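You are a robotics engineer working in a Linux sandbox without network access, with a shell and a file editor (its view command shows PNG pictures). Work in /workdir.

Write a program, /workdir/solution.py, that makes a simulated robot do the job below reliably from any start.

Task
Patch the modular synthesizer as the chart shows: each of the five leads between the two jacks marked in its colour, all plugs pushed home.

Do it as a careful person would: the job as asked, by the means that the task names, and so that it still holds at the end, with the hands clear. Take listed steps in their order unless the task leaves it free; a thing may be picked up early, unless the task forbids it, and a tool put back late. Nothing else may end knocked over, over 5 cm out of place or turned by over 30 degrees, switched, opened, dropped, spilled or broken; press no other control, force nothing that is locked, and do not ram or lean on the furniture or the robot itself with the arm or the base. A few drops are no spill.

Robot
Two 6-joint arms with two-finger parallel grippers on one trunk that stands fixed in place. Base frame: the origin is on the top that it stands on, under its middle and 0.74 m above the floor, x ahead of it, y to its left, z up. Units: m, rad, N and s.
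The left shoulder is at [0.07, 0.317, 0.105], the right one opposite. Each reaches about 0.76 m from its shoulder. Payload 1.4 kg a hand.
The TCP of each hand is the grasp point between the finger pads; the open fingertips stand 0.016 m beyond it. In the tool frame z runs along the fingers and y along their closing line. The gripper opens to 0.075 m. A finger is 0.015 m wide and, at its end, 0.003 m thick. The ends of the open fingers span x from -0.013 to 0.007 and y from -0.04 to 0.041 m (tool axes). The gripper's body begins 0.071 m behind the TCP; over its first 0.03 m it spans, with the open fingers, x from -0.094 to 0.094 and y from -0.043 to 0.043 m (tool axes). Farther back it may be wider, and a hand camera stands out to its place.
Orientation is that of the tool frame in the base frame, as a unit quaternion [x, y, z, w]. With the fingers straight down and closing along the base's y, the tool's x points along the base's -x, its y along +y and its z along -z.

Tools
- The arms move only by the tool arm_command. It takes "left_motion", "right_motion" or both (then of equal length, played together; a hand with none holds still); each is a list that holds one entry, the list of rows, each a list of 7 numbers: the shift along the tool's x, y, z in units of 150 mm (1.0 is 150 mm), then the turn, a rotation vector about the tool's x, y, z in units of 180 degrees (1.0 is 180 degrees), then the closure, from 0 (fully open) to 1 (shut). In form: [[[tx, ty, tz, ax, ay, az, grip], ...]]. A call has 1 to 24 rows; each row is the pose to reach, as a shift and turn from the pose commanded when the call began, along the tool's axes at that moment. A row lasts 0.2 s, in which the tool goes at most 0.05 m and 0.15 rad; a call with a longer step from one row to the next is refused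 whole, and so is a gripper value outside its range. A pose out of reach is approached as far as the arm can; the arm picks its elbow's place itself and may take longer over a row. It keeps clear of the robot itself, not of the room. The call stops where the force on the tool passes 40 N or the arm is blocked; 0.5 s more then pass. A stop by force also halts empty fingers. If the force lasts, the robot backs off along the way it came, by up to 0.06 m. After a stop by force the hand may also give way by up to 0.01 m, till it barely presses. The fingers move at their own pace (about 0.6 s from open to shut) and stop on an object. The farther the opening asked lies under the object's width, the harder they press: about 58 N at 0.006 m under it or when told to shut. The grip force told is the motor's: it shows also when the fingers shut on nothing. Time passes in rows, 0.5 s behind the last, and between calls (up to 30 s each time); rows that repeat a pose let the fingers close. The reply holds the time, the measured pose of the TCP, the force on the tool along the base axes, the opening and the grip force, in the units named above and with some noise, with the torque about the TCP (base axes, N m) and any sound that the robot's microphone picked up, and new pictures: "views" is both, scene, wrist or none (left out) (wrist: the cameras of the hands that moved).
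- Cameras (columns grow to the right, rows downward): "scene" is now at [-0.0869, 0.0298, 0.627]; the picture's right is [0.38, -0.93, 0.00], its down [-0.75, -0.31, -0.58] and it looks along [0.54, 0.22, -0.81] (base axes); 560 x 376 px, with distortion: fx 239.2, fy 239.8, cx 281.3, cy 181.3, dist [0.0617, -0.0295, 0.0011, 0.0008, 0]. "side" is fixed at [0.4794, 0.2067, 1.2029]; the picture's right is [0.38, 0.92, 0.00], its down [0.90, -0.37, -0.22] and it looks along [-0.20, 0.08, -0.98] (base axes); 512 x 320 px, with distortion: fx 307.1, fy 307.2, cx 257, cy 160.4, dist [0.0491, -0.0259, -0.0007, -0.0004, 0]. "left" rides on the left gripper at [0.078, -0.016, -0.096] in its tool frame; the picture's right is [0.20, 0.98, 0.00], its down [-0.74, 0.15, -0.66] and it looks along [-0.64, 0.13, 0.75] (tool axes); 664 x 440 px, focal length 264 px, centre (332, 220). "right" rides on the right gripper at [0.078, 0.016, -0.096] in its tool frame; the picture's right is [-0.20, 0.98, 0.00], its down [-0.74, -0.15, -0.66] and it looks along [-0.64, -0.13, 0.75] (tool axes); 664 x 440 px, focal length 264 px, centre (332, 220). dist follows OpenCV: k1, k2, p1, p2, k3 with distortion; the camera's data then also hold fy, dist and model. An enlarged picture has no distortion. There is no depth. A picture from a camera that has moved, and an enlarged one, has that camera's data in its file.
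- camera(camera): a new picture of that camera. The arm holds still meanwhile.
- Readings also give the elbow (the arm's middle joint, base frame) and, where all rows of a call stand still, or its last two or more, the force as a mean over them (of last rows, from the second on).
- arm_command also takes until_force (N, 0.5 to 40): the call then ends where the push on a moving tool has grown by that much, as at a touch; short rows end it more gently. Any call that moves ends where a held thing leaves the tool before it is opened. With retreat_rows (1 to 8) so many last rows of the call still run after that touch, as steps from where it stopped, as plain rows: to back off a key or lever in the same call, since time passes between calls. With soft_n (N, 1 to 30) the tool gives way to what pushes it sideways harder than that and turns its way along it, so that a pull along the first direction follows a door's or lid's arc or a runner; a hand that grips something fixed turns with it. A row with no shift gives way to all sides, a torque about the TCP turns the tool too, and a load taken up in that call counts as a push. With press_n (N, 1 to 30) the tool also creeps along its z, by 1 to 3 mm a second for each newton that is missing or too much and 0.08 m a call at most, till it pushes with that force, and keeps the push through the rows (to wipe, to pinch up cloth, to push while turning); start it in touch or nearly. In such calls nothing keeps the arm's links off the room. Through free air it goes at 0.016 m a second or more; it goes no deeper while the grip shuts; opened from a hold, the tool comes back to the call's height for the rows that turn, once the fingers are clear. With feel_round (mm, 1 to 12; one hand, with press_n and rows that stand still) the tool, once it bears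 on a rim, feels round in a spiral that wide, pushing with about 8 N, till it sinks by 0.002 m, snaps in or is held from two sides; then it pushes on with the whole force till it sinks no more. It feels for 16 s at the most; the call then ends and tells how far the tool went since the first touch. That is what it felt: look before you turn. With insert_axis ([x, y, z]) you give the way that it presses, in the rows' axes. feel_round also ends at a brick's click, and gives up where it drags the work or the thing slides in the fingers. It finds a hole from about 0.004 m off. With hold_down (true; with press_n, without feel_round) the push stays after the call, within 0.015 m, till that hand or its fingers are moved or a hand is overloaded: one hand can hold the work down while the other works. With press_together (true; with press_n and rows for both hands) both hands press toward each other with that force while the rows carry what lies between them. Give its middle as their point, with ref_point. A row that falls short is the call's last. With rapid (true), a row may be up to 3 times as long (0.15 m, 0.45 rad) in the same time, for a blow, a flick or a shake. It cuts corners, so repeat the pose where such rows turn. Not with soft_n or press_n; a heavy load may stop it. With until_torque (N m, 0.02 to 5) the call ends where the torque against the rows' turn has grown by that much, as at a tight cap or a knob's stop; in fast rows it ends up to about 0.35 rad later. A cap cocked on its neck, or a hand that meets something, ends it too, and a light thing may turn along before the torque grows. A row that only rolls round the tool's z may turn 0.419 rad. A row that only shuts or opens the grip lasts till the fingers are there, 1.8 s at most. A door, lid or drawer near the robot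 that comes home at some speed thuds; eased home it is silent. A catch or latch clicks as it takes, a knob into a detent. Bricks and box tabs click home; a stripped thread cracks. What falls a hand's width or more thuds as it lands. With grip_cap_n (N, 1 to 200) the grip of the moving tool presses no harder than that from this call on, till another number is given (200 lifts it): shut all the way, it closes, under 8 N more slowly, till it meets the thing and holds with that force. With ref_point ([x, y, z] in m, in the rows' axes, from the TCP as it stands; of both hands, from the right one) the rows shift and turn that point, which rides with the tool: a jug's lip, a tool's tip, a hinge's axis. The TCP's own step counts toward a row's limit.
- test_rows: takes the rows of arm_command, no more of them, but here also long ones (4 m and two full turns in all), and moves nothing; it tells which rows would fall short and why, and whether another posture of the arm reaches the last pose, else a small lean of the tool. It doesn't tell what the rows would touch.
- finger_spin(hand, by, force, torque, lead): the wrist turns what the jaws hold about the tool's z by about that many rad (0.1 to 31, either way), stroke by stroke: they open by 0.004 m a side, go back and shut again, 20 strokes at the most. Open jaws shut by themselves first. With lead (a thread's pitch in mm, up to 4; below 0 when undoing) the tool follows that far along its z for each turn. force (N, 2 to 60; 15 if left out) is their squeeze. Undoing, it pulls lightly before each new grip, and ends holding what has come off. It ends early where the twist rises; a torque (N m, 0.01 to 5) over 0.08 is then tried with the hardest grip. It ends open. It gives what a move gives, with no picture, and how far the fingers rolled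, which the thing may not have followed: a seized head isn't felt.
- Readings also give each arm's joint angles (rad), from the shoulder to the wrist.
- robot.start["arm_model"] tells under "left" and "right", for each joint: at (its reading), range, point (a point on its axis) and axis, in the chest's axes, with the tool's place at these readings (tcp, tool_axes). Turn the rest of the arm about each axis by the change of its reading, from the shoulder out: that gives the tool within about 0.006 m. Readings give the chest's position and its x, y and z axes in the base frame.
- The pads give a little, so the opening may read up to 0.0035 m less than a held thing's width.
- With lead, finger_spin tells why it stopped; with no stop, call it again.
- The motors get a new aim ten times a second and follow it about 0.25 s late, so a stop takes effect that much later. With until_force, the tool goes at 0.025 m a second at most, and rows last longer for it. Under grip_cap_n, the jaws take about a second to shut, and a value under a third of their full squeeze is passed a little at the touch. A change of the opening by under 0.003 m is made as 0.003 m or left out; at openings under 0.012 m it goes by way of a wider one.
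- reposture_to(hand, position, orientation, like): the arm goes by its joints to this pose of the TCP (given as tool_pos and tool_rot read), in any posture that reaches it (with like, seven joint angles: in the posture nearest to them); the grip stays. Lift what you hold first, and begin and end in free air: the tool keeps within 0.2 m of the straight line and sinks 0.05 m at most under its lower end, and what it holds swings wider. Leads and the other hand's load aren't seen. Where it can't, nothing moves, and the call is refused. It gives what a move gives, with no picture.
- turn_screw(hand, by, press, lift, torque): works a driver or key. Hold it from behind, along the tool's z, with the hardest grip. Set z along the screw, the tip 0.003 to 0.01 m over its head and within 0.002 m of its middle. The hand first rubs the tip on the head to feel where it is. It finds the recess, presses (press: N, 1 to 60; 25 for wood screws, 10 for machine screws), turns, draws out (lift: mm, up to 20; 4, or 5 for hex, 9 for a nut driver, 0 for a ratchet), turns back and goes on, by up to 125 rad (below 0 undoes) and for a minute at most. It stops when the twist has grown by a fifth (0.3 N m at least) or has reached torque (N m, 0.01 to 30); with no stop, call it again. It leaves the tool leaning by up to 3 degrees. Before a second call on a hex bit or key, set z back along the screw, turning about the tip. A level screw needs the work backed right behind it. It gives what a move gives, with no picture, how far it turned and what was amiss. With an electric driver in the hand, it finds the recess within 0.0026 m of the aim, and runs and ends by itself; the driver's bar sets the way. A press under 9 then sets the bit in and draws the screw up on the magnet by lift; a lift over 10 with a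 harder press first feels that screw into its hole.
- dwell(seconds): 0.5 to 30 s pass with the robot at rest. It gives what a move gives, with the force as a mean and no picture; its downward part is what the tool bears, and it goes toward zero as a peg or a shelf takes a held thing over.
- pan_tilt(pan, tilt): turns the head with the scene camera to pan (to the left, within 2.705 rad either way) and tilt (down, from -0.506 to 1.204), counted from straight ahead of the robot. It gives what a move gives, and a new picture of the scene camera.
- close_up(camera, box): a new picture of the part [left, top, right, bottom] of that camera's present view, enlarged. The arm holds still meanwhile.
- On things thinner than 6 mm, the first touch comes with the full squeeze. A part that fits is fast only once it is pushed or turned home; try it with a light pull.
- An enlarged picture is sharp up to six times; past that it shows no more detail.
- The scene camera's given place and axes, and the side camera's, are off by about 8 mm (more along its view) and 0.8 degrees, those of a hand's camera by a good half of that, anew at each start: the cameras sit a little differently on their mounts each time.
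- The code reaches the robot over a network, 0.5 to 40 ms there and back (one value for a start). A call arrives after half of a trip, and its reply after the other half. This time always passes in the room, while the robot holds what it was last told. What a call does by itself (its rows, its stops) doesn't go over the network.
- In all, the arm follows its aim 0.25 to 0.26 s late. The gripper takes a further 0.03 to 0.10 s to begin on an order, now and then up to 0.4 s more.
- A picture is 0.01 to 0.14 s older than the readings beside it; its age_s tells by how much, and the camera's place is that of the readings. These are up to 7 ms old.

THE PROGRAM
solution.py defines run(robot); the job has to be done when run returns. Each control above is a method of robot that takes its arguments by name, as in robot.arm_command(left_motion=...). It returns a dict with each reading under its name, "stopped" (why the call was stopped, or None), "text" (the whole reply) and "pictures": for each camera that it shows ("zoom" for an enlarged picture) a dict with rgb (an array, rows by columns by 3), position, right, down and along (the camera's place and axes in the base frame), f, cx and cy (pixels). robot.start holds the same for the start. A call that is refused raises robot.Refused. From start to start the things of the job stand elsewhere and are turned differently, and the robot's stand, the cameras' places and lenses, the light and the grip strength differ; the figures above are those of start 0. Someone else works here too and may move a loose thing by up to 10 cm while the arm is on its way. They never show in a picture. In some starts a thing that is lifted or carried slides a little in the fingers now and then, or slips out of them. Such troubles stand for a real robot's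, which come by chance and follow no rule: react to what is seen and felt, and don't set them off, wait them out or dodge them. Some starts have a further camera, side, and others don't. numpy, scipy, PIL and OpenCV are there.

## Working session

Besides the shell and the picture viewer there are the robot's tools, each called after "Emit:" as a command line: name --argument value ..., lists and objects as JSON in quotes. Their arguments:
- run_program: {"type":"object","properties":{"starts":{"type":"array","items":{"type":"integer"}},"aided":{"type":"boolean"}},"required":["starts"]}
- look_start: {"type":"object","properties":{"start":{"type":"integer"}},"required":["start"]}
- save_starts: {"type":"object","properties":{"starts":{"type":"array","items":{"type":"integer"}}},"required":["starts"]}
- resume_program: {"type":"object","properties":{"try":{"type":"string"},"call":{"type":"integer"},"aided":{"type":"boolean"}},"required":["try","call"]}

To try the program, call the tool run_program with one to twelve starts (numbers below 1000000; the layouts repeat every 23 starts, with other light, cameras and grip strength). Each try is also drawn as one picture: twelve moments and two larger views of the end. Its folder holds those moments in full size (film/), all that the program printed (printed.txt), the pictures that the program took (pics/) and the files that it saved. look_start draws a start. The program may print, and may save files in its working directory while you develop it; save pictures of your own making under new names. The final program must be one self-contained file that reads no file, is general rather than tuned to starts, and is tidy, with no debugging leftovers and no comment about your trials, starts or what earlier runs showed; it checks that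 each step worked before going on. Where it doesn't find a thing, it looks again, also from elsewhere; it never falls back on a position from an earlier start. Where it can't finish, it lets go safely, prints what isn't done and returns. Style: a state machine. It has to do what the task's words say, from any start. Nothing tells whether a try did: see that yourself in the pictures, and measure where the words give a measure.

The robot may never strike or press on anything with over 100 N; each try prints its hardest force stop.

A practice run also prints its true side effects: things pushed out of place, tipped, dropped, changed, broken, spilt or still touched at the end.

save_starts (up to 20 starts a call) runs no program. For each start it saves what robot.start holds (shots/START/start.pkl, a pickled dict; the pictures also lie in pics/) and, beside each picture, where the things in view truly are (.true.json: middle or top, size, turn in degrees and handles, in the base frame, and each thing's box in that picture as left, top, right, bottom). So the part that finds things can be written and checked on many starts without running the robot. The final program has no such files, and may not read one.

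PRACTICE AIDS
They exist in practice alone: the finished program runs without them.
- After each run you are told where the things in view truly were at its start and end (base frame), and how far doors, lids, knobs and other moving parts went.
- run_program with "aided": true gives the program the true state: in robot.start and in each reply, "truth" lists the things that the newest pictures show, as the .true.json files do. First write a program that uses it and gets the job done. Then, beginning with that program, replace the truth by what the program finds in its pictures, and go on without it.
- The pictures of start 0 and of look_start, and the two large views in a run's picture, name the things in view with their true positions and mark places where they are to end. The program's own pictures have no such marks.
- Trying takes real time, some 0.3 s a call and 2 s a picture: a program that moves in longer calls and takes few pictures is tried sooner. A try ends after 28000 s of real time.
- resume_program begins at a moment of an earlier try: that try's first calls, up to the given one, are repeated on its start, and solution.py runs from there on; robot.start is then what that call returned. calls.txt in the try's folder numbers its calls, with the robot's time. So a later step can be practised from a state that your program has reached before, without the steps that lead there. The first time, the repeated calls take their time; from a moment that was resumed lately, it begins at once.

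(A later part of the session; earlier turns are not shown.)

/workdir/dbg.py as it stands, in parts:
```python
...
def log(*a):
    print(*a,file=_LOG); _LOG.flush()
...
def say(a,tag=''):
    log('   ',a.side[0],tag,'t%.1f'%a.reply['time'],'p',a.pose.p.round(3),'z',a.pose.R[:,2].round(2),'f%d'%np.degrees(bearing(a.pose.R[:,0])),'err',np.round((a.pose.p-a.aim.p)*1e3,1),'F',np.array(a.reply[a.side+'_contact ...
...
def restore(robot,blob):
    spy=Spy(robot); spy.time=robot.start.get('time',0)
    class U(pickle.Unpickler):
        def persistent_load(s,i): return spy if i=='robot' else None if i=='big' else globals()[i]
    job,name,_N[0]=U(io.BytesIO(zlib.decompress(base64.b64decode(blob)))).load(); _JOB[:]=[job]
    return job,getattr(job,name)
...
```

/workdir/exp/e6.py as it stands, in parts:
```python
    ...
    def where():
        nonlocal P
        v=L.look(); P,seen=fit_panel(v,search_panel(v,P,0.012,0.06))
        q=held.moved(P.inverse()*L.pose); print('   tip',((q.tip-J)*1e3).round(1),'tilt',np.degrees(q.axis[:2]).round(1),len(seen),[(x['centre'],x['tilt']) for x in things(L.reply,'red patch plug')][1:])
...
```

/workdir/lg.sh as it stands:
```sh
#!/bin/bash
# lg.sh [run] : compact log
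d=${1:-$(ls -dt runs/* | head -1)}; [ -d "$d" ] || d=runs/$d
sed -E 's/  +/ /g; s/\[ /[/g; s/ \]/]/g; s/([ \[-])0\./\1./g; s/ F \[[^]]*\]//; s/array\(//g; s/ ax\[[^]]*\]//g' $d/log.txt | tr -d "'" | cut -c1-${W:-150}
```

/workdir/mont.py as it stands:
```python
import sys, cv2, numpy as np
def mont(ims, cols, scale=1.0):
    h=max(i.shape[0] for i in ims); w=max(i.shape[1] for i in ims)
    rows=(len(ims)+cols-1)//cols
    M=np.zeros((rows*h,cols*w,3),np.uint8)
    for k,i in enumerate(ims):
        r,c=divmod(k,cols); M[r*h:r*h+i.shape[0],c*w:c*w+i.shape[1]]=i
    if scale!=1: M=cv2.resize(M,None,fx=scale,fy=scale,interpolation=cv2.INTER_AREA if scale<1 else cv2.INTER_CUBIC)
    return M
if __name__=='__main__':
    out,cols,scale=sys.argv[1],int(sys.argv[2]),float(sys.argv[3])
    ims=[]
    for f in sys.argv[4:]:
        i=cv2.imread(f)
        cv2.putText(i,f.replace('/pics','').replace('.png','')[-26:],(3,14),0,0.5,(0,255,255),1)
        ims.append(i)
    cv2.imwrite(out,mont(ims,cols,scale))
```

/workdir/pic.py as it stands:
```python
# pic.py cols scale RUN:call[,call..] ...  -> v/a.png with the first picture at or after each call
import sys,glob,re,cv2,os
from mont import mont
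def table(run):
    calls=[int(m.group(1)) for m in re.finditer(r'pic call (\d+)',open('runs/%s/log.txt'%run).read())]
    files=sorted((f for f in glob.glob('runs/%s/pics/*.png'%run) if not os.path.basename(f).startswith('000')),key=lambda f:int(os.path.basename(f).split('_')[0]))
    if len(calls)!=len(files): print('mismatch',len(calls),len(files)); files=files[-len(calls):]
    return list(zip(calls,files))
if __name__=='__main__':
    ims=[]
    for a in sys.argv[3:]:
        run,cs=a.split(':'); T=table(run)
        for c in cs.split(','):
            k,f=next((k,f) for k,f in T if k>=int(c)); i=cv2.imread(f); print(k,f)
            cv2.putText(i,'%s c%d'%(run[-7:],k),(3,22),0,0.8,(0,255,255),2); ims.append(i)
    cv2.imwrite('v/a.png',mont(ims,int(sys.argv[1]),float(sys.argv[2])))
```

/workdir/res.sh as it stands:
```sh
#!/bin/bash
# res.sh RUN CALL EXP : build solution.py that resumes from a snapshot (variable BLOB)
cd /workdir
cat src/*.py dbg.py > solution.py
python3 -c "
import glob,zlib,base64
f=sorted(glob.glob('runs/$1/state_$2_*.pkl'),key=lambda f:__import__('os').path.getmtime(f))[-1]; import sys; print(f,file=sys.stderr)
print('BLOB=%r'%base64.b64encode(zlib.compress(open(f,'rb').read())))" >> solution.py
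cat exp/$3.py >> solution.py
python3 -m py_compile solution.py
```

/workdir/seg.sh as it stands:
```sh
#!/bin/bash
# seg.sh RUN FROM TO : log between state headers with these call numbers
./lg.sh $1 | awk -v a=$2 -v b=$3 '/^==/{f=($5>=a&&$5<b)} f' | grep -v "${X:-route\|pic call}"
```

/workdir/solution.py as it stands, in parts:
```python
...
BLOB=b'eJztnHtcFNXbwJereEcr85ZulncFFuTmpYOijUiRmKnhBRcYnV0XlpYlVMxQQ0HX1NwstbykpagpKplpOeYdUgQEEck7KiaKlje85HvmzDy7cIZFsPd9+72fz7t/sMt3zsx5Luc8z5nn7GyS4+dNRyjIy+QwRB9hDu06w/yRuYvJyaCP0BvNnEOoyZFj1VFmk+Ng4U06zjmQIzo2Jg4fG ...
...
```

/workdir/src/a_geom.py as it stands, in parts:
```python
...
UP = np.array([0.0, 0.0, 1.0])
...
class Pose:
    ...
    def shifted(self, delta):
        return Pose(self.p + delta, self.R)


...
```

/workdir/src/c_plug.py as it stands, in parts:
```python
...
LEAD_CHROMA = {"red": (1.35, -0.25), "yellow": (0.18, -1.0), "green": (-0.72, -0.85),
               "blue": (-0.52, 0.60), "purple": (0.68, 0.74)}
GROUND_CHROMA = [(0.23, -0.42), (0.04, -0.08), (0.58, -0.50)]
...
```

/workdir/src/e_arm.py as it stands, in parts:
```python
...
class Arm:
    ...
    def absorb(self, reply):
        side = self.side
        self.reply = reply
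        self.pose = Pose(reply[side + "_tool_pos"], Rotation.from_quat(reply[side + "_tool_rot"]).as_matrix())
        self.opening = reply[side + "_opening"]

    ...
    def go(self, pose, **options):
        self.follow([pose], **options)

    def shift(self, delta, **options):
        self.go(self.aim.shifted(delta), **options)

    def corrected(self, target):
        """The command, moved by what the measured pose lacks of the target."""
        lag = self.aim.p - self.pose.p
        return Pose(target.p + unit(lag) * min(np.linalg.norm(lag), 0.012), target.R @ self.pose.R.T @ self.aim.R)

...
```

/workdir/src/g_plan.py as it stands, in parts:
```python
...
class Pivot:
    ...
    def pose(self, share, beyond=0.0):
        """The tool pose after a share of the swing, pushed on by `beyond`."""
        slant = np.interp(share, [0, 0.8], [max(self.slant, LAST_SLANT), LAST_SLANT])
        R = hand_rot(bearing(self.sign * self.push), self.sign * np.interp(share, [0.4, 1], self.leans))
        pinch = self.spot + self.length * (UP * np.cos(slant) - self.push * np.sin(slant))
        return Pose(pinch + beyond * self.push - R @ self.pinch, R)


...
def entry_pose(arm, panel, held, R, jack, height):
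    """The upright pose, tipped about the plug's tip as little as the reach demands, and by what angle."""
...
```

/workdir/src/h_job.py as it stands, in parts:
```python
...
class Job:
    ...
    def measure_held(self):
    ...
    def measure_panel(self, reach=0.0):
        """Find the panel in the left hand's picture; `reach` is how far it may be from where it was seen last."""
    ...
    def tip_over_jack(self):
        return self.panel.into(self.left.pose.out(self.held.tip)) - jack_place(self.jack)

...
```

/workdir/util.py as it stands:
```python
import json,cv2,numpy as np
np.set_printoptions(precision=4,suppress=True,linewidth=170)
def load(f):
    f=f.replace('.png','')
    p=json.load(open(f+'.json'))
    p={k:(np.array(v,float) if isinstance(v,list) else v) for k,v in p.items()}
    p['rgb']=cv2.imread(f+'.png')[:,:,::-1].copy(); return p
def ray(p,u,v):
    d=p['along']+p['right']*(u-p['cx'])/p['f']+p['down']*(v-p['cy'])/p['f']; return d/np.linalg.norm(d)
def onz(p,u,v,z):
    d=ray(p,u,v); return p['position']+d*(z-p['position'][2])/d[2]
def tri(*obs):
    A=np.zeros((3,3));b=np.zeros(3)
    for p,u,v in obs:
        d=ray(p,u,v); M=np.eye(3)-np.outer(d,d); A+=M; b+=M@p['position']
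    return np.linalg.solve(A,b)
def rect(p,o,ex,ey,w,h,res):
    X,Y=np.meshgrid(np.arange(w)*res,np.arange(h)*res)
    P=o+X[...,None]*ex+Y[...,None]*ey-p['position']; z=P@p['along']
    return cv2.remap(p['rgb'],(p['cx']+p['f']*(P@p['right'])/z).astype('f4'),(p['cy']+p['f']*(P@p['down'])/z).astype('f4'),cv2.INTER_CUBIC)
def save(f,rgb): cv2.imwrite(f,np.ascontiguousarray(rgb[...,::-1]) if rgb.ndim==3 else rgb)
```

```bash
cd /workdir && grep -h "OOR\|reach" runs/021_start*/log.txt | cut -c1-260 | awk 'NR%6==1' | head -12; grep -c OOR runs/021_start*/log.txt; W=200 ./seg.sh 021_start0 269 286; cat exp/hook1.py
```

```text
    l  t313.0 p [0.167 0.328 0.166] z [ 0.18  0.07 -0.98] f-106 err [ 4.5  2.7 14.5] F [-0.8  0.   1. ] o 0.0123 58.6 left OOR: row 4 (row 4: joint 4 at its end (1 is at the shoulder); short by 0.006 m and 0.105 rad)
    l T t369.4 p [0.164 0.363 0.408] z [ 0.71  0.57 -0.4 ] f-78 err [  85.4 -296.5  228.3] F [ 0.6  0.1 -0.2] o 0.0333 0.1 left OOR: row 2 (row 2: joint 4 at its end (1 is at the shoulder); short by 0.012 m and 0.035 rad)
runs/021_start0/log.txt:12
runs/021_start2/log.txt:0
runs/021_start3/log.txt:0
runs/021_start5/log.txt:0
== turn_plug purple call 269 t301
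 stance (2, 2) r0.102 pitch-1 .11 -106
 stance (2, 2) r0.102 pitch-2 .11 -106
== carry purple call 269 t301
 l T t302.9 p [.288 .097 .179] z [.24 .05 -.97] f-107 err [1.3 -1. -1.7] o .0123 57.4
 l T t304.0 p [.287 .136 .216] z [.32 . -.95] f-106 err [.8 -1.8 -1.8] o .0123 58.3
 l T t305.1 p [.282 .188 .226] z [.35 .01 -.94] f-106 err [1.9 -1.3 -.3] o .0123 58.0
 l T t306.2 p [.265 .232 .231] z [.39 .03 -.92] f-105 err [1.6 -1.5 .3] o .0123 57.5
 l T t307.4 p [.243 .269 .231] z [.43 .07 -.9] f-104 err [1.6 -.6 .7] o .0123 57.8
 l T t308.5 p [.215 .297 .228] z [.46 .12 -.88] f-103 err [.4 1. .6] o .0123 58.2
 l T t309.6 p [.188 .316 .221] z [.49 .2 -.85] f-102 err [-.2 1.2 .8] o .0123 57.3
 l T t310.7 p [.162 .326 .209] z [.5 .28 -.82] f-101 err [-.3 .7 -1.1] o .0123 57.6
 l T t311.7 p [.163 .324 .192] z [.39 .21 -.9] f-104 err [.3 -.4 .4] o .0123 58.0
 l t313.0 p [.167 .328 .166] z [.18 .07 -.98] f-106 err [4.5 2.7 14.5] o .0123 58.6 left OOR: row 4 (row 4: joint 4 at its end (1 is at the shoulder); short by .006 m and .105 rad)
== take_aim purple call 279 t313
 held purple [.005 .0008 .0198] dir166 pitch-1 s0.95 tip [.0034 .0012 .0672]
 panel [.1998 .314 .0623] [.3 .5 -6.2] 5
== align purple call 281 t313
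 l t314.4 p [.154 .318 .141] z [.13 .06 -.99] f-106 err [8.4 3. 10.9] o .0123 58.1
 panel [.2003 .3126 .0629] [.3 .5 -6.1] 7
 tip [3.9 2.4 11.1] tilt [7.6 5.9] k1.000
== back_off purple call 283 t314
 l t316.1 p [.157 .319 .156] z [.28 .16 -.95] f-104 err [3.1 .7 9.] o .0123 57.5
 l t317.6 p [.164 .323 .161] z [.15 .08 -.99] f-106 err [4.1 .8 10.3] o .0123 57.8
== take_aim purple call 285 t318
 held purple [.0045 .001 .0208] dir163 pitch-1 s0.98 tip [.0032 .0013 .0682]
 panel [.2 .3134 .0618] [.1 .8 -6.2] 5
def run(robot):
    job,state=restore(robot,BLOB); a=job.left
    def shot(): job.head.look(a.pose.out([0.03,0,-0.05]),0.13)
    shot()
    if 'side' in robot.start['pictures'] or True:
        try:
            v=View(job.robot.camera(camera='side')['pictures']['side']); enlarge(job.robot,'side',v,a.pose.out([0.03,0,-0.05]),4)
        except Exception as e: print(e)
    for k in range(4):
        a.go(a.kin.eased(a.aim.shifted(UP*0.02))); shot()
```

```bash
cd /workdir && cat > exp/sync1.py <<'EOF'
def run(robot):
    job,state=restore(robot,BLOB); a=job.left
    say(a,'before')
    for k in range(2):
        r=a.reply
        try:
            rep=job.robot.reposture_to(hand='left',position=r['left_tool_pos'],orientation=r['left_tool_rot'],like=r['left_joint angles'])
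            a.aim=a.pose; a.absorb(rep); say(a,'sync'); log(rep['text'][:300])
        except robot.Refused as e: log('refused',e)
    a.shift(np.array([0.02,0,0])); a.shift(np.array([-0.02,0,0]))
    a.shift(np.array([-0.03,0,0.02])); log(a.reply['text'][-600:])
    r=a.reply
    try:
        rep=job.robot.reposture_to(hand='left',position=r['left_tool_pos'],orientation=r['left_tool_rot'],like=r['left_joint angles'])
        a.aim=a.pose; a.absorb(rep); say(a,'sync')
    except robot.Refused as e: log('refused',e)
    a.shift(np.array([0.03,0,0])); a.shift(np.array([0.0,0,-0.01]))
EOF
./res.sh 021_start0 279 sync1
```

```text
runs/021_start0/state_279_take_aim.pkl
```

Emit:
resume_program --try "021_start0" --call 279 --aided true

```text
start 0: the program ran to its end; ended at 319 s after 8 calls; force stops 0; side effects: ms purple lead a is still touched; ms purple lead is still touched; picture: runs/024_start0/film.png
truly, at the start (base frame, m): red patch lead middle [0.25, 0.752, 0.003]; red patch plug middle [0.289, 0.633, 0.007], turned -169.0 degrees; red patch plug middle [0.249, 0.627, 0.007], turned -169.0 degrees; yellow patch lead middle [0.272, -0.258, 0.003]; yellow patch plug middle [0.257, -0.134, 0.007], turned 0.0 degrees; yellow patch plug middle [0.297, -0.136, 0.007], turned -1.0 degrees; green patch lead middle [0.371, 0.716, 0.003]; green patch plug middle [0.412, 0.597, 0.007], turned -168.0 degrees; green patch plug middle [0.373, 0.591, 0.007], turned -168.0 degrees; blue patch lead middle [0.383, -0.141, 0.003]; blue patch plug middle [0.339, -0.024, 0.007], turned 14.0 degrees; blue patch plug middle [0.378, -0.016, 0.007], turned 15.0 degrees; purple patch lead middle [0.5, -0.245, 0.003]; purple patch plug middle [0.421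, -0.148, 0.007], turned -152.0 degrees; purple patch plug middle [0.455, -0.129, 0.007], turned 29.0 degrees; modular synthesizer middle [0.23, 0.317, 0.04], turned -92.0 degrees
truly, at the end (base frame, m): red patch lead middle [0.25, 0.752, 0.003]; red patch plug middle [0.289, 0.633, 0.007], turned -169.0 degrees; red patch plug middle [0.249, 0.627, 0.007], turned -169.0 degrees; yellow patch lead middle [0.153, 0.388, 0.112]; yellow patch plug middle [0.204, 0.318, 0.074], turned -59.0 degrees; yellow patch plug middle [0.162, 0.381, 0.074], turned -174.0 degrees; green patch lead middle [0.371, 0.716, 0.003]; green patch plug middle [0.412, 0.597, 0.007], turned -168.0 degrees; green patch plug middle [0.373, 0.591, 0.007], turned -168.0 degrees; blue patch lead middle [0.391, -0.14, 0.003]; blue patch plug middle [0.34, -0.028, 0.007], turned 18.0 degrees; blue patch plug middle [0.375, -0.014, 0.007], turned 120.0 degrees; purple patch lead middle [0.144, 0.333, 0.142]; purple patch plug middle [0.2, 0.33, 0.129], turned -101.0 degrees; purple patch plug middle [0.157, 0.258, 0.074], turned 4.0 degrees; modular synthesizer middle [0.23, 0.317, 0.04], turned -92.0 degrees
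```

```bash
cd /workdir && W=330 ./lg.sh 024_start0 | grep -v "^left_\|^right_\|^chest\|^head"
```

```text
 l before t313.0 p [.167 .328 .166] z [.18 .07 -.98] f-106 err [4.5 2.7 14.5] o .0123 58.6 left OOR: row 4 (row 4: joint 4 at its end (1 is at the shoulder); short by .006 m and .105 rad)
 l sync t313.7 p [.168 .328 .166] z [.18 .07 -.98] f-106 err [.7 .5 .1] o .0123 57.7
time: 313.7
 l sync t314.4 p [.168 .328 .166] z [.18 .07 -.98] f-106 err [.5 .3 .] o .0123 58.5
time: 314.4
 l t315.2 p [.187 .328 .165] z [.18 .07 -.98] f-106 err [-1. -.1 -.7] o .0123 58.4
 l t315.9 p [.17 .328 .166] z [.19 .08 -.98] f-106 err [2.8 .3 -.6] o .0123 58.2
 l t316.6 p [.165 .329 .166] z [.18 .08 -.98] f-106 err [27.3 .8 -20.] o .0123 58.3 left OOR: row 1 (row 1: joint 4 at its end (1 is at the shoulder); short by .015 m and .0 rad)
m can: row 1 (row 1: joint 4 at its end (1 is at the shoulder); short by .015 m and .0 rad)
left joints allow a turn about the tools z of: [1.92, .0]
 l sync t317.4 p [.166 .329 .166] z [.18 .08 -.98] f-106 err [1.1 .4 -.2] o .0123 57.4
 l t318.3 p [.194 .33 .165] z [.17 .07 -.98] f-106 err [-.6 .6 -.7] o .0123 57.9
 l t319.0 p [.195 .33 .156] z [.18 .07 -.98] f-106 err [-.2 .7 .4] o .0123 58.0
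```

```bash
cd /workdir && W=200 X=zzz ./seg.sh 021_start2 310 330 | head -40; ./lg.sh 022_start2 | head -20; ls runs/022_start2/pics
```

```text
== check purple call 312 t344
 l t345.8 p [.174 .205 .106] z [-.01 -.03 -1.] f-174 err [-12.2 -1.6 -2.3] o .0274 .1
 pic call 314 camera left (p, [.168, .144, .074], 0) (p, [.169, .205, .074], 1)
 panel [.2084 .204 .067] [-1.5 1.1 -2.4] 6
 standing (2, 2) rise .0015 s0.89
== withdraw purple call 314 t346
 l t348.2 p [.147 .205 .194] z [.11 -.17 -.98] f-172 err [-38.5 -1.8 -24.] o .0278 .7
 pic call 316 pan_tilt (p, [.171, .144, .08], 2) (p, [.172, .205, .081], 3)
 pic call 317 close_up scene (p, [.171, .144, .08], 2) (p, [.172, .205, .081], 3)
== choose_lead purple call 317 t350
== search green call 317 t350
 pic call 318 pan_tilt (g, [.455, .617, .007], 90) (g, [.421, .637, .007], 90)
 pic call 319 close_up scene (g, [.455, .617, .007], 90) (g, [.421, .637, .007], 90)
 loose []
 grip False
 route 25 gap .112 top .27
 l T t354.2 p [.188 .24 .228] z [.29 -.19 -.94] f-159 err [-39.8 -26.1 -43.2] o .0281 3.3
 l T t356.6 p [.183 .208 .219] z [.34 -.18 -.92] f-170 err [-2.9 .7 .5] o .0274 .0
HITCH something holds the hand back
== recover green call 321 t357
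 l t357.5 p [.183 .208 .218] z [.34 -.17 -.92] f-170 err [-2.6 .6 .] o .0337 .1
 l t359.3 p [.185 .207 .298] z [.58 -.3 -.76] f-165 err [-.4 .2 -.3] o .0337 .1
== inspect green call 323 t359
 route 1 gap .203 top .22
 r T t360.0 p [.272 -.356 .22] z [.33 -.09 -.94] f164 err [-.5 .4 .3] o .0337 .1
 route 31 gap .112 top .30
 l T t362.4 p [.268 .288 .287] z [.57 .02 -.82] f-147 err [-2. -.6 -.4] o .0337 .0
 l T t364.5 p [.291 .428 .263] z [.41 .25 -.88] f-129 err [-1.6 -.8 -.6] o .0337 .1
 l T t366.7 p [.218 .575 .226] z [.19 .33 -.92] f-110 err [-.7 -1.6 .9] o .0337 .0
 l T t368.6 p [.079 .659 .18] z [.02 .29 -.96] f-93 err [.5 -1. -.4] o .0337 .0
 pic call 329 pan_tilt (g, [.455, .617, .007], 90) (g, [.421, .637, .007], 90)
 pic call 330 close_up scene (g, [.455, .617, .007], 90) (g, [.421, .637, .007], 90)
 panel [.184 .2495 .0717] [-.1 .2 -2.2] 11
 standing (2, 1) rise .0011 s0.26
 standing (1, 2) rise .0006 s0.86
 standing (3, 2) rise .0005 s0.86
 standing (2, 2) rise .0003 s0.90
 pic call 315 pan_tilt 
 pic call 316 close_up scene
 pic call 317 camera side
 pic call 318 close_up side
 l t348.6 p [.185 .206 .128] z [.03 -.01 -1.] f-172 err [-1.1 -.9 -.9] o .0274 .1
 pic call 320 close_up scene
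 l t349.4 p [.184 .206 .148] z [.03 -.01 -1.] f-173 err [-2.1 -.6 -.8] o .0274 .0
 pic call 322 close_up scene
 l t350.1 p [.174 .209 .164] z [.01 -.03 -1.] f-172 err [-11.8 2.3 -4.6] o .0274 .1
 pic call 324 close_up scene
 l t351.1 p [.16 .205 .178] z [.07 -.12 -.99] f-171 err [-25.8 -1.8 -10.] o .0278 .7
 pic call 326 close_up scene
354_left.json
354_left.png
355_scene.json
355_scene.png
356_zoom.json
356_zoom.png
357_side.json
357_side.png
358_zoom.json
358_zoom.png
360_zoom.json
360_zoom.png
362_zoom.json
362_zoom.png
364_zoom.json
364_zoom.png
366_zoom.json
366_zoom.png
```

```bash
cd /workdir && cat t4.py t11.py; ls runs/021_start2/pics | wc -l; du -sh runs
```

```text
from dev import *
ims=[]
for s,f,c,h in [(0,'013_start0/pics/786_zoom',[0.25,0.05],0.25),(0,'013_start0/pics/790_zoom',[0.24,0.09],0.09),(2,'013_start2/pics/007_zoom',[0.3,-0.08],0.3),(2,'013_start2/pics/014_zoom',[0.25,-0.18],0.09),(2,'013_start2/pics/016_zoom',[0.25,-0.18],0.04),(2,'013_start2/pics/086_zoom',[0.25,-0.05],0.3),(2,'013_start2/pics/088_zoom',[0.29,-0.03],0.09),(2,'013_start2/pics/091_zoom',[0.29,-0.03],0.04),(2,'013_start2/pics/109_zoom',[0.29,-0.03],0.09)]:
    room=room_of(s); v=V('runs/'+f); t=time.time()
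    if s==0 or '086' in f: room.seated={(2,1):'yellow'}
    P=room.loose_plugs(v,'yellow',c,h); print(f[-8:],'%.1fs'%(time.time()-t),*[ps(p) for p in P],sep=' | ')
print('held')
for f in ['015_start2/pics/066_zoom','015_start2/pics/069_zoom','015_start2/pics/072_zoom','013_start2/pics/064_zoom']+[f[5:-4] for f in sorted(glob.glob('runs/017_start2/pics/*zoom.png'))]:
    v=V('runs/'+f); v.pose=room.arms[0].mount; p=held_plug(v,plug_in_hand("yellow",0.6)); print(f,ps(p),p.tip)
from dev import *
j=snap('021_start2',732,'search'); room=j.room
v=V('runs/021_start2/pics/783_left'); c=j.whereabouts['red']
_r=resting_plug
def resting_plug(*a):
    p=_r(*a); print(ps(p),colour_beyond(v,p)); P.append(p); return p
P=[]
lying_plugs(v,'red',c,0.2,0.0,lambda p: room.in_sight(v.pose.p,p,0))
m=(colour_maps(v)['red']*255).astype(np.uint8)
save('v/a.png',mont([cv2.resize(i[20:100,240:400],None,fx=4,fy=4) for i in (draw(v,P),np.dstack([m]*3))],2))
388
548M	runs
```

```bash
cd /workdir && cat > t13.py <<'EOF'
from dev import *
ims=[]
for s in (0,2,3,5):
  for cam in ('left',):
    H=np.zeros((260,300)); B=np.zeros((260,300,3))
    for f in sorted(glob.glob('runs/021_start%d/pics/*.png'%s)):
        d=json.load(open(f[:-3]+'json'))
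        if 'scene' in f or 'side' in f or 'right' in f or d['position'][2]>0.55: continue
        rgb=cv2.GaussianBlur(cv2.imread(f)[...,::-1].astype(np.float32),(0,0),0.7)[::2,::2]
        L=np.log(rgb+7); a,b=L[...,0]-L[...,1],L[...,2]-L[...,1]
        i=np.clip(((1.3-b)*80).astype(int),0,259); j=np.clip(((a+1.4)*80).astype(int),0,299)
        np.add.at(H,(i,j),1); np.add.at(B,(i,j),rgb)
    im=np.where(H[...,None]>0,B/np.maximum(H,1)[...,None],255); w=np.clip(np.log1p(H)/np.log(300),0,1)[...,None]
    im=cv2.resize((im*w+255*(1-w)).astype(np.uint8)[...,::-1],None,fx=2,fy=2,interpolation=cv2.INTER_NEAREST)
    for p,q in [*LEAD_CHROMA.values(),*GROUND_CHROMA]: cv2.drawMarker(im,(int((p+1.4)*160),int((1.3-q)*160)),(255,255,0),0,10,2)
    for v in np.arange(-1,2.1,.5): cv2.putText(im,'%.1f'%v,(int((v+1.4)*160)-10,515),0,0.4,(0,0,0))
    for v in np.arange(-1.5,1.1,.5): cv2.putText(im,'%.1f'%v,(0,int((1.3-v)*160)+4),0,0.4,(0,0,0))
    ims.append(im)
cv2.imwrite('v/a.png',mont(ims,2,1.0))
EOF
python3 t13.py
```

```text
(no output)
```

View /workdir/v/a.png

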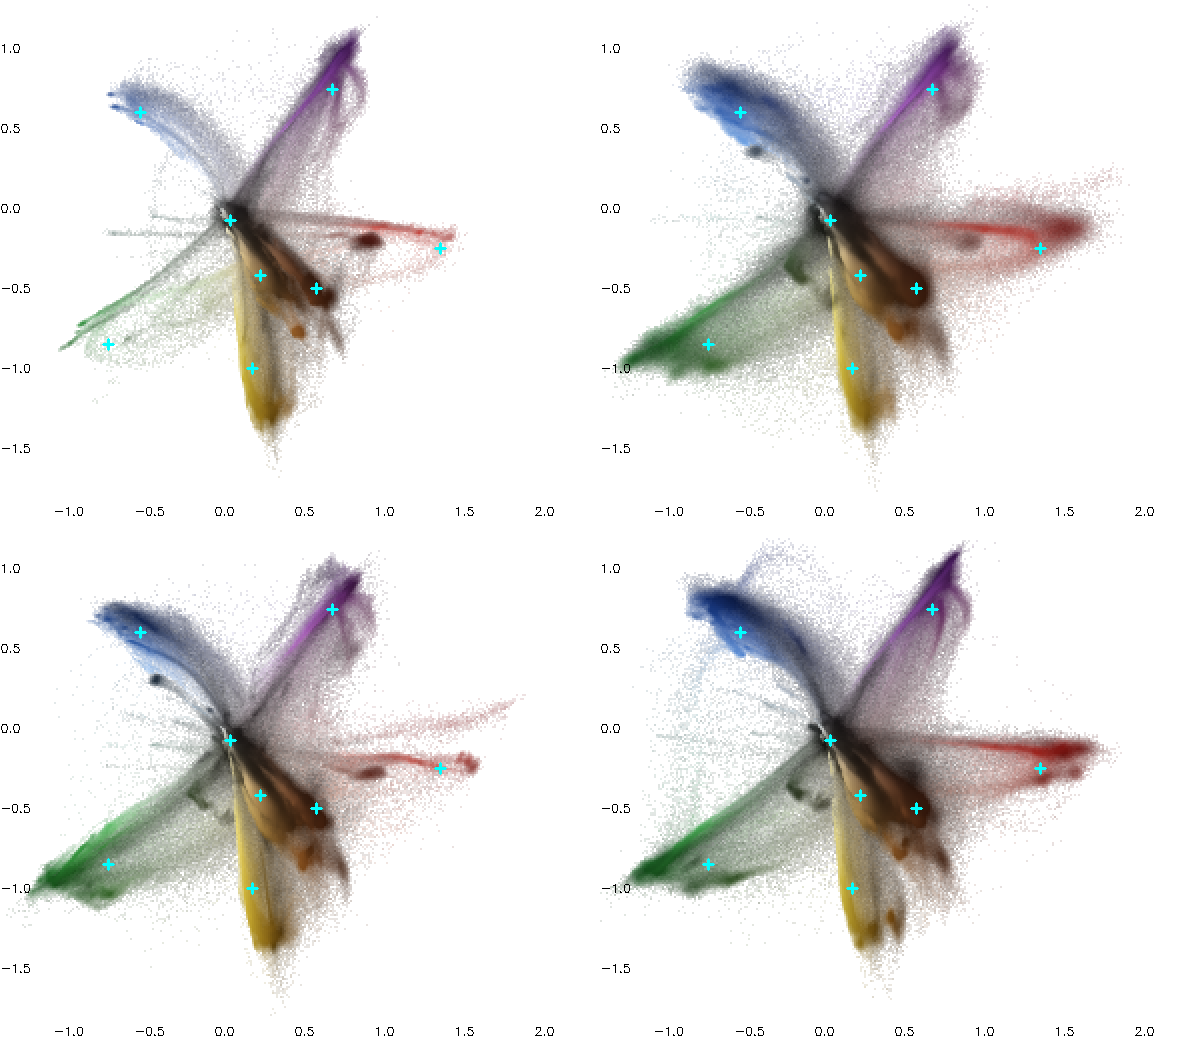

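```bash
cd /workdir && W=130 ./seg.sh 021_start5 664 743 | grep -v " l T " | cut -c1-120 | awk '/tip|==|standing|held/' ; python3 pic.py 3 0.75 021_start5:665,666,671,679,692,707
```

```text
== take_aim blue call 664 t775
 held blue [.0024 -.0007 .0073] dir-7 pitch11 s0.71 tip [.012 -.0019 .0538]
== align blue call 666 t775
 tip [.4 .2 5.4] tilt [. .2] k0.997
== enter blue call 670 t778
 tip [.5 .3 1.] tilt [1. -.9] k0.997
 tip [.4 .1 1.8] tilt [.1 -.] k0.997
== back_off blue call 673 t781
== take_aim blue call 675 t783
 held blue [-.0019 .0004 .0097] dir6 pitch4 s0.80 tip [.0021 .0009 .0571]
== align blue call 677 t783
 tip [.6 .9 6.1] tilt [.2 .3] k1.011
 tip [.4 -.2 5.8] tilt [.3 .2] k1.011
== enter blue call 683 t787
 tip [.1 .1 -2.7] tilt [.4 -.5] k1.011
 tip [-.3 .3 -2.2] tilt [. -.] k1.011
== back_off blue call 686 t790
== take_aim blue call 688 t792
 held blue [-.0018 .0005 .0097] dir6 pitch4 s0.89 tip [.0022 .001 .057]
== align blue call 690 t792
 tip [.6 -.6 5.8] tilt [.1 .1] k0.996
 tip [.8 -.6 5.8] tilt [.1 .] k0.996
 tip [.3 .1 5.3] tilt [-.1 .2] k0.996
== enter blue call 698 t796
 tip [-.2 -.3 -.1] tilt [.5 -.6] k0.996
 tip [-.9 .7 -.3] tilt [.1 -.1] k0.996
== back_off blue call 701 t799
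== take_aim blue call 703 t802
 held blue [-.0009 .0003 .0084] dir10 pitch4 s0.94 tip [.0026 .0009 .0557]
== align blue call 705 t802
 tip [.7 1. 5.1] tilt [.1 .4] k0.994
 tip [.6 -.4 5.6] tilt [.2 -.1] k0.994
== enter blue call 711 t805
 tip [-.7 -.7 -8.7] tilt [.1 -.5] k0.994
 tip [-.9 -1.6 -13.2] tilt [-.5 -.] k0.994
== regrip blue call 715 t809
== press blue call 720 t814
== check blue call 728 t825
 standing (4, 1) rise .0026 s0.71
== regrip blue call 730 t826
== press blue call 735 t830
== check blue call 739 t836
 standing (4, 1) rise .0002 s0.68
== withdraw blue call 741 t837
665 runs/021_start5/pics/720_zoom.png
666 runs/021_start5/pics/721_left.png
673 runs/021_start5/pics/728_left.png
681 runs/021_start5/pics/736_left.png
694 runs/021_start5/pics/749_left.png
709 runs/021_start5/pics/765_left.png
```

View /workdir/v/a.png

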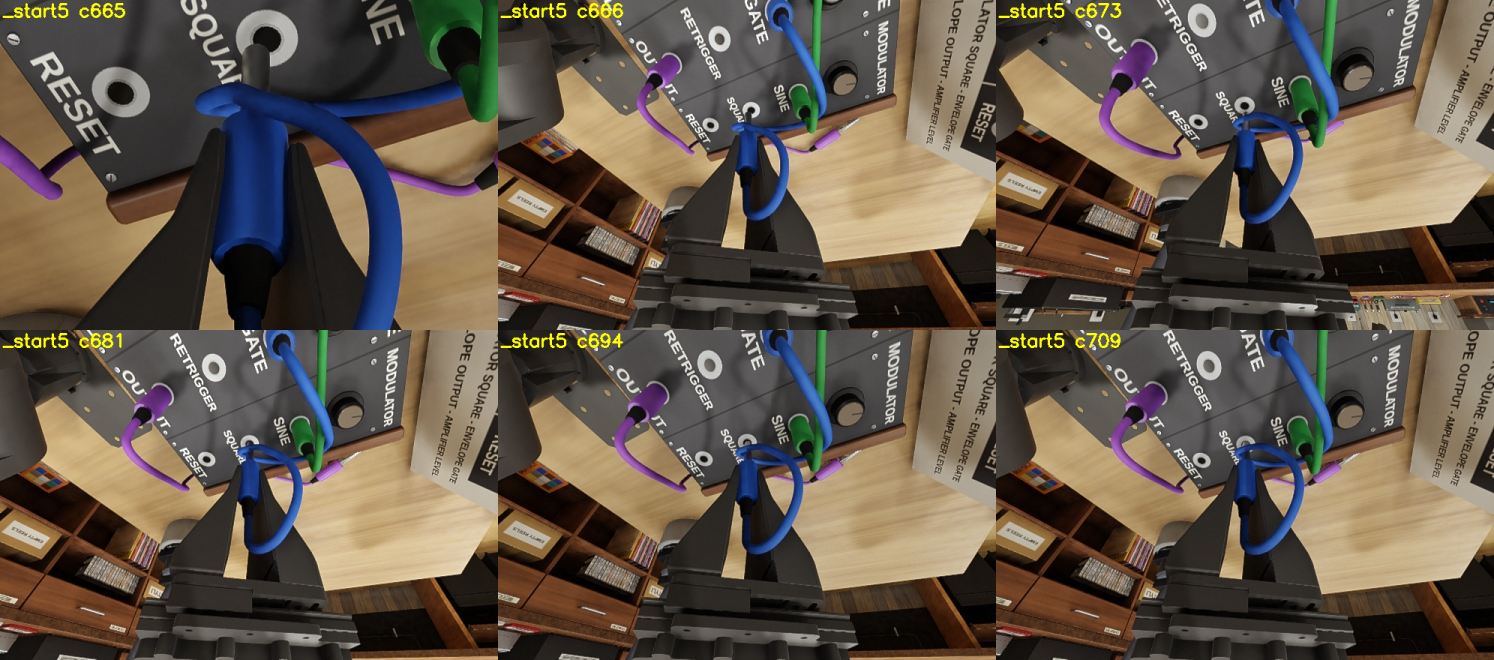

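```bash
cd /workdir && cat > exp/feel1.py <<'EOF'
def sync(a):
    r=a.reply
    rep=a.robot.reposture_to(hand='left',position=r['left_tool_pos'],orientation=r['left_tool_rot'],like=r['left_joint angles'])
    a.aim=a.pose; a.absorb(rep); say(a,'sync')
def run(robot):
    job,state=restore(robot,BLOB); a=job.left
    start=a.pose
    for off in ([0,0,0],[0.003,0,0],[0,-0.004,0],[-0.003,0.002,0]):
        off=np.array(off)
        a.go(a.corrected(start.shifted(off))); a.go(a.corrected(start.shifted(off-0.004*UP))); job.tip_over_jack()
        ax=a.aim.R.T@-job.panel.R[:,2]
        a.go(a.aim,hold=2,press_n=9,feel_round=6,insert_axis=[float(v) for v in ax]); log(a.reply['text'][-420:])
        sync(a)
        job.measure_panel(); job.tip_over_jack()
        a.go(a.pose.shifted(0.03*UP),step=0.004)
        job.measure_held()
        start=entry_pose(a,job.panel,job.held,job.stance,job.jack,0.0055)[0]; a.go(start.shifted(0.01*UP))
EOF
./res.sh 021_start5 698 feel1
```

```text
runs/021_start5/state_698_enter.pkl
```

Emit:
resume_program --try "021_start5" --call 698 --aided true

```text
start 5: the program crashed; ended at 805 s after 3 calls; force stops 0; side effects: ms blue lead a is still touched; ms blue lead is still touched; picture: runs/025_start5/film.png
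truly, at the start (base frame, m): red patch lead middle [0.276, 0.742, 0.003]; red patch plug middle [0.299, 0.619, 0.007], turned -177.0 degrees; red patch plug middle [0.259, 0.618, 0.007], turned -177.0 degrees; yellow patch lead middle [0.291, -0.264, 0.003]; yellow patch plug middle [0.238, -0.15, 0.007], turned 18.0 degrees; yellow patch plug middle [0.277, -0.14, 0.007], turned 17.0 degrees; green patch lead middle [0.446, 0.656, 0.003]; green patch plug middle [0.477, 0.535, 0.007], turned -173.0 degrees; green patch plug middle [0.437, 0.531, 0.007], turned -173.0 degrees; blue patch lead middle [0.361, -0.212, 0.003]; blue patch plug middle [0.323, -0.093, 0.007], turned 10.0 degrees; blue patch plug middle [0.362, -0.087, 0.007], turned 11.0 degrees; purple patch lead middle [0.445, -0.275, 0.003]; purple patch plug middle [0.406, -0.156, 0.007], turned 11.0 degrees; purple patch plug middle [0.445, -0.15, 0.007], turned 10.0 degrees; modular synthesizer middle [0.237, 0.293, 0.04], turned -92.0 degrees
truly, at the end (base frame, m): red patch lead middle [0.276, 0.742, 0.003]; red patch plug middle [0.299, 0.619, 0.007], turned -177.0 degrees; red patch plug middle [0.259, 0.618, 0.007], turned -177.0 degrees; yellow patch lead middle [0.228, 0.35, 0.102]; yellow patch plug middle [0.17, 0.357, 0.074], turned 113.0 degrees; yellow patch plug middle [0.211, 0.294, 0.074], turned -77.0 degrees; green patch lead middle [0.275, 0.283, 0.101]; green patch plug middle [0.251, 0.168, 0.074], turned 114.0 degrees; green patch plug middle [0.214, 0.356, 0.074], turned 52.0 degrees; blue patch lead middle [0.235, 0.178, 0.107]; blue patch plug middle [0.207, 0.169, 0.086], turned 88.0 degrees; blue patch plug middle [0.253, 0.23, 0.074], turned -63.0 degrees; purple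 patch lead middle [0.161, 0.139, 0.054]; purple patch plug middle [0.165, 0.233, 0.074], turned -85.0 degrees; purple patch plug middle [0.279, 0.063, 0.007], turned 112.0 degrees; modular synthesizer middle [0.237, 0.293, 0.04], turned -92.0 degrees
Traceback (most recent call last):
  File "solution.py", line 1782, in run
    a.go(a.aim,hold=2,press_n=9,feel_round=6,insert_axis=[float(v) for v in ax]); log(a.reply['text'][-420:])
    ~~~~^^^^^^^^^^^^^^^^^^^^^^^^^^^^^^^^^^^^^^^^^^^^^^^^^^^^^^^^^^^^^^^^^^^^^^^^
  File "solution.py", line 741, in go
    self.follow([pose], **options)
    ~~~~~~~~~~~^^^^^^^^^^^^^^^^^^^
  File "solution.py", line 1713, in g
    r=f(*a,**k); show(r,*a,**k); return r
  File "solution.py", line 738, in follow
    raise Hitch(self.reply["stopped"])
<run_path>.Hitch: stopped in row 3 (left hand): it sank and bears again, or is held from two sides; the commanded pose is now the measured one
```

```bash
cd /workdir && cat > exp/feel1.py <<'EOF'
def run(robot):
    job,state=restore(robot,BLOB); a=job.left
    start=a.pose
    for off in ([0,0,0],[0.004,0,0],[0,-0.004,0],[-0.004,0.002,0],[0,0.005,0]):
        off=np.array(off); log('OFF',off)
        a.go(a.corrected(start.shifted(off))); a.go(a.corrected(start.shifted(off-0.004*UP))); job.tip_over_jack()
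        ax=a.aim.R.T@-job.panel.R[:,2]
        try: a.go(a.aim,hold=2,press_n=9,feel_round=6,insert_axis=[float(v) for v in ax])
        except Hitch: pass
        say(a); log([l for l in a.reply['text'].split('\n') if not l.startswith(('left_','right_','chest','head '))])
        job.measure_panel(); job.tip_over_jack()
        a.go(a.pose.shifted(0.035*UP),step=0.004)
        job.measure_held()
        start=entry_pose(a,job.panel,job.held,job.stance,job.jack,0.0055)[0]; a.go(start.shifted(0.01*UP))
EOF
./res.sh 021_start5 698 feel1
```

```text
runs/021_start5/state_698_enter.pkl
```

Emit:
resume_program --try "021_start5" --call 698 --aided true

```text
start 5: the program ran to its end; ended at 903 s after 35 calls; force stops 0; side effects: ms blue lead a is still touched; picture: runs/026_start5/film.png
truly, at the start (base frame, m): red patch lead middle [0.276, 0.742, 0.003]; red patch plug middle [0.299, 0.619, 0.007], turned -177.0 degrees; red patch plug middle [0.259, 0.618, 0.007], turned -177.0 degrees; yellow patch lead middle [0.291, -0.264, 0.003]; yellow patch plug middle [0.238, -0.15, 0.007], turned 18.0 degrees; yellow patch plug middle [0.277, -0.14, 0.007], turned 17.0 degrees; green patch lead middle [0.446, 0.656, 0.003]; green patch plug middle [0.477, 0.535, 0.007], turned -173.0 degrees; green patch plug middle [0.437, 0.531, 0.007], turned -173.0 degrees; blue patch lead middle [0.361, -0.212, 0.003]; blue patch plug middle [0.323, -0.093, 0.007], turned 10.0 degrees; blue patch plug middle [0.362, -0.087, 0.007], turned 11.0 degrees; purple patch lead middle [0.445, -0.275, 0.003]; purple patch plug middle [0.406, -0.156, 0.007], turned 11.0 degrees; purple patch plug middle [0.445, -0.15, 0.007], turned 10.0 degrees; modular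 synthesizer middle [0.237, 0.293, 0.04], turned -92.0 degrees
truly, at the end (base frame, m): red patch lead middle [0.276, 0.742, 0.003]; red patch plug middle [0.299, 0.619, 0.007], turned -177.0 degrees; red patch plug middle [0.259, 0.618, 0.007], turned -177.0 degrees; yellow patch lead middle [0.232, 0.347, 0.104]; yellow patch plug middle [0.171, 0.354, 0.074], turned 114.0 degrees; yellow patch plug middle [0.214, 0.292, 0.074], turned -74.0 degrees; green patch lead middle [0.278, 0.282, 0.101]; green patch plug middle [0.255, 0.167, 0.074], turned 115.0 degrees; green patch plug middle [0.215, 0.354, 0.074], turned 51.0 degrees; blue patch lead middle [0.232, 0.144, 0.103]; blue patch plug middle [0.149, 0.113, 0.073], turned 87.0 degrees; purple patch lead middle [0.162, 0.137, 0.055]; purple patch plug middle [0.169, 0.23, 0.074], turned -85.0 degrees; purple patch plug middle [0.279, 0.062, 0.007], turned 112.0 degrees; modular synthesizer middle [0.24, 0.291, 0.04], turned -91.0 degrees; patch chart middle [0.444, 0.224, 0.144], turned -91.0 degrees
```

```bash
cd /workdir && W=360 ./lg.sh 026_start5 | grep -v "panel"
```

```text
OFF [0 0 0]
 l t797.0 p [.204 .165 .126] z [-.04 -.09 -1.] f53 err [-1.1 -.3 .3] o .0124 56.4
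 l t797.8 p [.205 .165 .123] z [-.04 -.1 -.99] f53 err [-.9 .2 .8] o .0124 56.4
 tip [.1 .5 1.8] tilt [-.3 -.1] k0.996
 l t805.9 p [.205 .163 .106] z [-.07 -.1 -.99] f54 err [. . .] o .0124 57.1 the left tool went since the first touch: [-.0002, -.0021, -.0162] stopped in row 3 (left hand): it sank and bears again, or is held from two sides; the commanded pose is now the measured one
[time: 805.9, "left joints allow a turn about the tools z of: [.698, -3.665]", the left tool went since the first touch: [-.0002, -.0021, -.0162], stopped in row 3 (left hand): it sank and bears again, or is held from two sides; the commanded pose is now the measured one]
 pic call 702 camera left (b, [.208, .169, .087], 2) (b, [.253, .23, .074], 0)
 tip [-1.5 -2.1 -16.1] tilt [-1.9 -.4] k0.996
 l t808.3 p [.209 .163 .114] z [-.09 -.07 -.99] f54 err [4.2 .1 -26.6] o .0126 57.4
 pic call 704 close_up left (b, [.212, .169, .095], 2) (b, [.257, .231, .079], 1)
 held blue [.0027 -.0007 .0061] dir4 pitch6 s0.78 tip [.0077 -.0002 .0534]
 l t809.5 p [.206 .163 .127] z [-.05 -.1 -.99] f53 err [3.2 2. -7.] o .0124 57.0
OFF [.004 . .]
 l t810.2 p [.204 .161 .129] z [-.05 -.11 -.99] f53 err [1.1 2.1 -2.5] o .0124 56.8
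 l t811.0 p [.207 .159 .124] z [-.05 -.12 -.99] f53 err [1.7 .3 1.] o .0124 57.0
 tip [4.9 -2. 4.8] tilt [.2 -.4] k0.996
 l t828.1 p [.203 .155 .122] z [-. -.1 -1.] f53 err [-2.5 -4. -1.1] o .0124 57.1 the left tool went since the first touch: [-.0022, -.0027, .0]
 l t828.1 p [.203 .155 .122] z [-. -.1 -1.] f53 err [-2.5 -4. -1.1] o .0124 57.1 the left tool went since the first touch: [-.0022, -.0027, .0]
[time: 828.1, "left joints allow a turn about the tools z of: [.698, -3.665]", the left tool went since the first touch: [-.0022, -.0027, .0]]
 pic call 709 camera left (b, [.208, .163, .104], 2) (b, [.257, .229, .074], 0)
 tip [-.4 -.1 3.1] tilt [3.1 1.1] k0.996
 l t830.6 p [.193 .144 .142] z [-. -.09 -1.] f53 err [-9.4 -11.2 -14.6] o .0124 57.0
 pic call 711 close_up left (b, [.198, .151, .123], 2) (b, [.257, .229, .074], 0)
 held blue [.0004 . .0068] dir25 pitch1 s0.88 tip [.0013 .0004 .0543]
 l t831.6 p [.195 .146 .122] z [-.01 -.04 -1.] f53 err [-11.1 -11.3 -12.7] o .0124 56.8
OFF [. -.004 .]
 l t832.4 p [.197 .148 .122] z [-.02 -.05 -1.] f53 err [-16.4 -12.7 -10.1] o .0124 56.7
 l t833.2 p [.196 .148 .122] z [-.01 -.06 -1.] f53 err [-18.7 -12.2 -4.1] o .0124 57.0
 tip [-10.6 -10.4 2.5] tilt [-.5 -.9] k0.996
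 l t850.0 p [.192 .144 .121] z [.04 -.02 -1.] f53 err [-23.2 -16.6 -4.9] o .0124 57.3 the left tool went since the first touch: [-.002, -.0022, -.0003]
 l t850.0 p [.192 .144 .121] z [.04 -.02 -1.] f53 err [-23.2 -16.6 -4.9] o .0124 57.3 the left tool went since the first touch: [-.002, -.0022, -.0003]
[time: 850.0, "left joints allow a turn about the tools z of: [.873, -3.491]", the left tool went since the first touch: [-.002, -.0022, -.0003]]
 pic call 716 camera left (b, [.199, .153, .103], 5)
 tip [-10.8 -12.3 2.7] tilt [2.9 1.6] k0.996
 l t852.8 p [.166 .119 .139] z [.04 -.02 -1.] f53 err [-25.6 -24.5 -16.6] o .0124 57.1
 pic call 718 close_up left (b, [.174, .128, .12], 5)
 held blue [.0004 .0001 .0069] dir132 pitch0 s0.97 tip [. .0005 .0544]
 l t854.0 p [.178 .132 .122] z [.01 -.04 -1.] f53 err [-27.2 -26. -11.8] o .0124 57.1
OFF [-.004 .002 .]
 l t854.7 p [.179 .134 .122] z [. -.06 -1.] f53 err [-30.5 -33.6 -5.4] o .0124 57.4
 l t855.5 p [.178 .133 .121] z [.01 -.05 -1.] f53 err [-31.2 -35. .4] o .0124 57.4
 tip [-26.8 -25.8 2.8] tilt [.1 -1.6] k0.996
 l t872.2 p [.173 .13 .12] z [.08 .03 -1.] f54 err [-36.7 -38.6 -.8] o .0124 56.8 the left tool went since the first touch: [-.0025, -.0015, -.0005]
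 l t872.2 p [.173 .13 .12] z [.08 .03 -1.] f54 err [-36.7 -38.6 -.8] o .0124 56.8 the left tool went since the first touch: [-.0025, -.0015, -.0005]
[time: 872.2, "left joints allow a turn about the tools z of: [1.047, -3.316]", the left tool went since the first touch: [-.0025, -.0015, -.0005]]
 pic call 723 camera left (b, [.182, .14, .103], 5)
 tip [-26.6 -24.4 2.4] tilt [3.8 3.4] k0.996
 l t876.0 p [.127 .087 .141] z [.08 .03 -1.] f54 err [-45.5 -42.8 -14.5] o .0124 57.5
 pic call 725 close_up left (b, [.137, .096, .122], 5)
 held blue [.0018 -.0001 .0049] dir170 pitch-4 s0.74 tip [-.0022 .0005 .0522]
 l t877.4 p [.156 .111 .117] z [.06 .04 -1.] f53 err [-46.4 -44.7 -13.6] o .0124 57.2
OFF [. .005 .]
 l t878.1 p [.166 .114 .11] z [.06 -. -1.] f53 err [-44.7 -54.8 -13.5] o .0124 57.1
 l t878.9 p [.166 .113 .106] z [.05 .02 -1.] f53 err [-43.2 -56.7 -13.2] o .0124 57.2
 tip [-35.9 -43.3 -10.5] tilt [-.3 -1.2] k0.996
 l t896.6 p [.163 .109 .094] z [.11 .05 -.99] f53 err [-46.6 -60.6 -24.6] o .0124 57.1 the left tool went since the first touch: [-.0007, -.0017, -.0004]
 l t896.6 p [.163 .109 .094] z [.11 .05 -.99] f53 err [-46.6 -60.6 -24.6] o .0124 57.1 the left tool went since the first touch: [-.0007, -.0017, -.0004]
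[time: 896.6, "left joints allow a turn about the tools z of: [1.222, -3.142]", the left tool went since the first touch: [-.0007, -.0017, -.0004]]
 pic call 730 camera left (b, [.175, .119, .077], 7)
 tip [-33.6 -47.3 -20.8] tilt [3.2 .5] k0.996
 l t901.2 p [.104 .056 .092] z [.11 .05 -.99] f53 err [-59.1 -52.8 -37.9] o .0124 57.4
 pic call 732 close_up left (b, [.117, .067, .072], 7)
 held blue [.0022 -.0002 .0043] dir172 pitch-5 s0.84 tip [-.0023 .0004 .0516]
 l t902.7 p [.14 .103 .091] z [.06 .05 -1.] f53 err [-59.3 -54.3 -38.] o .0124 56.9
```

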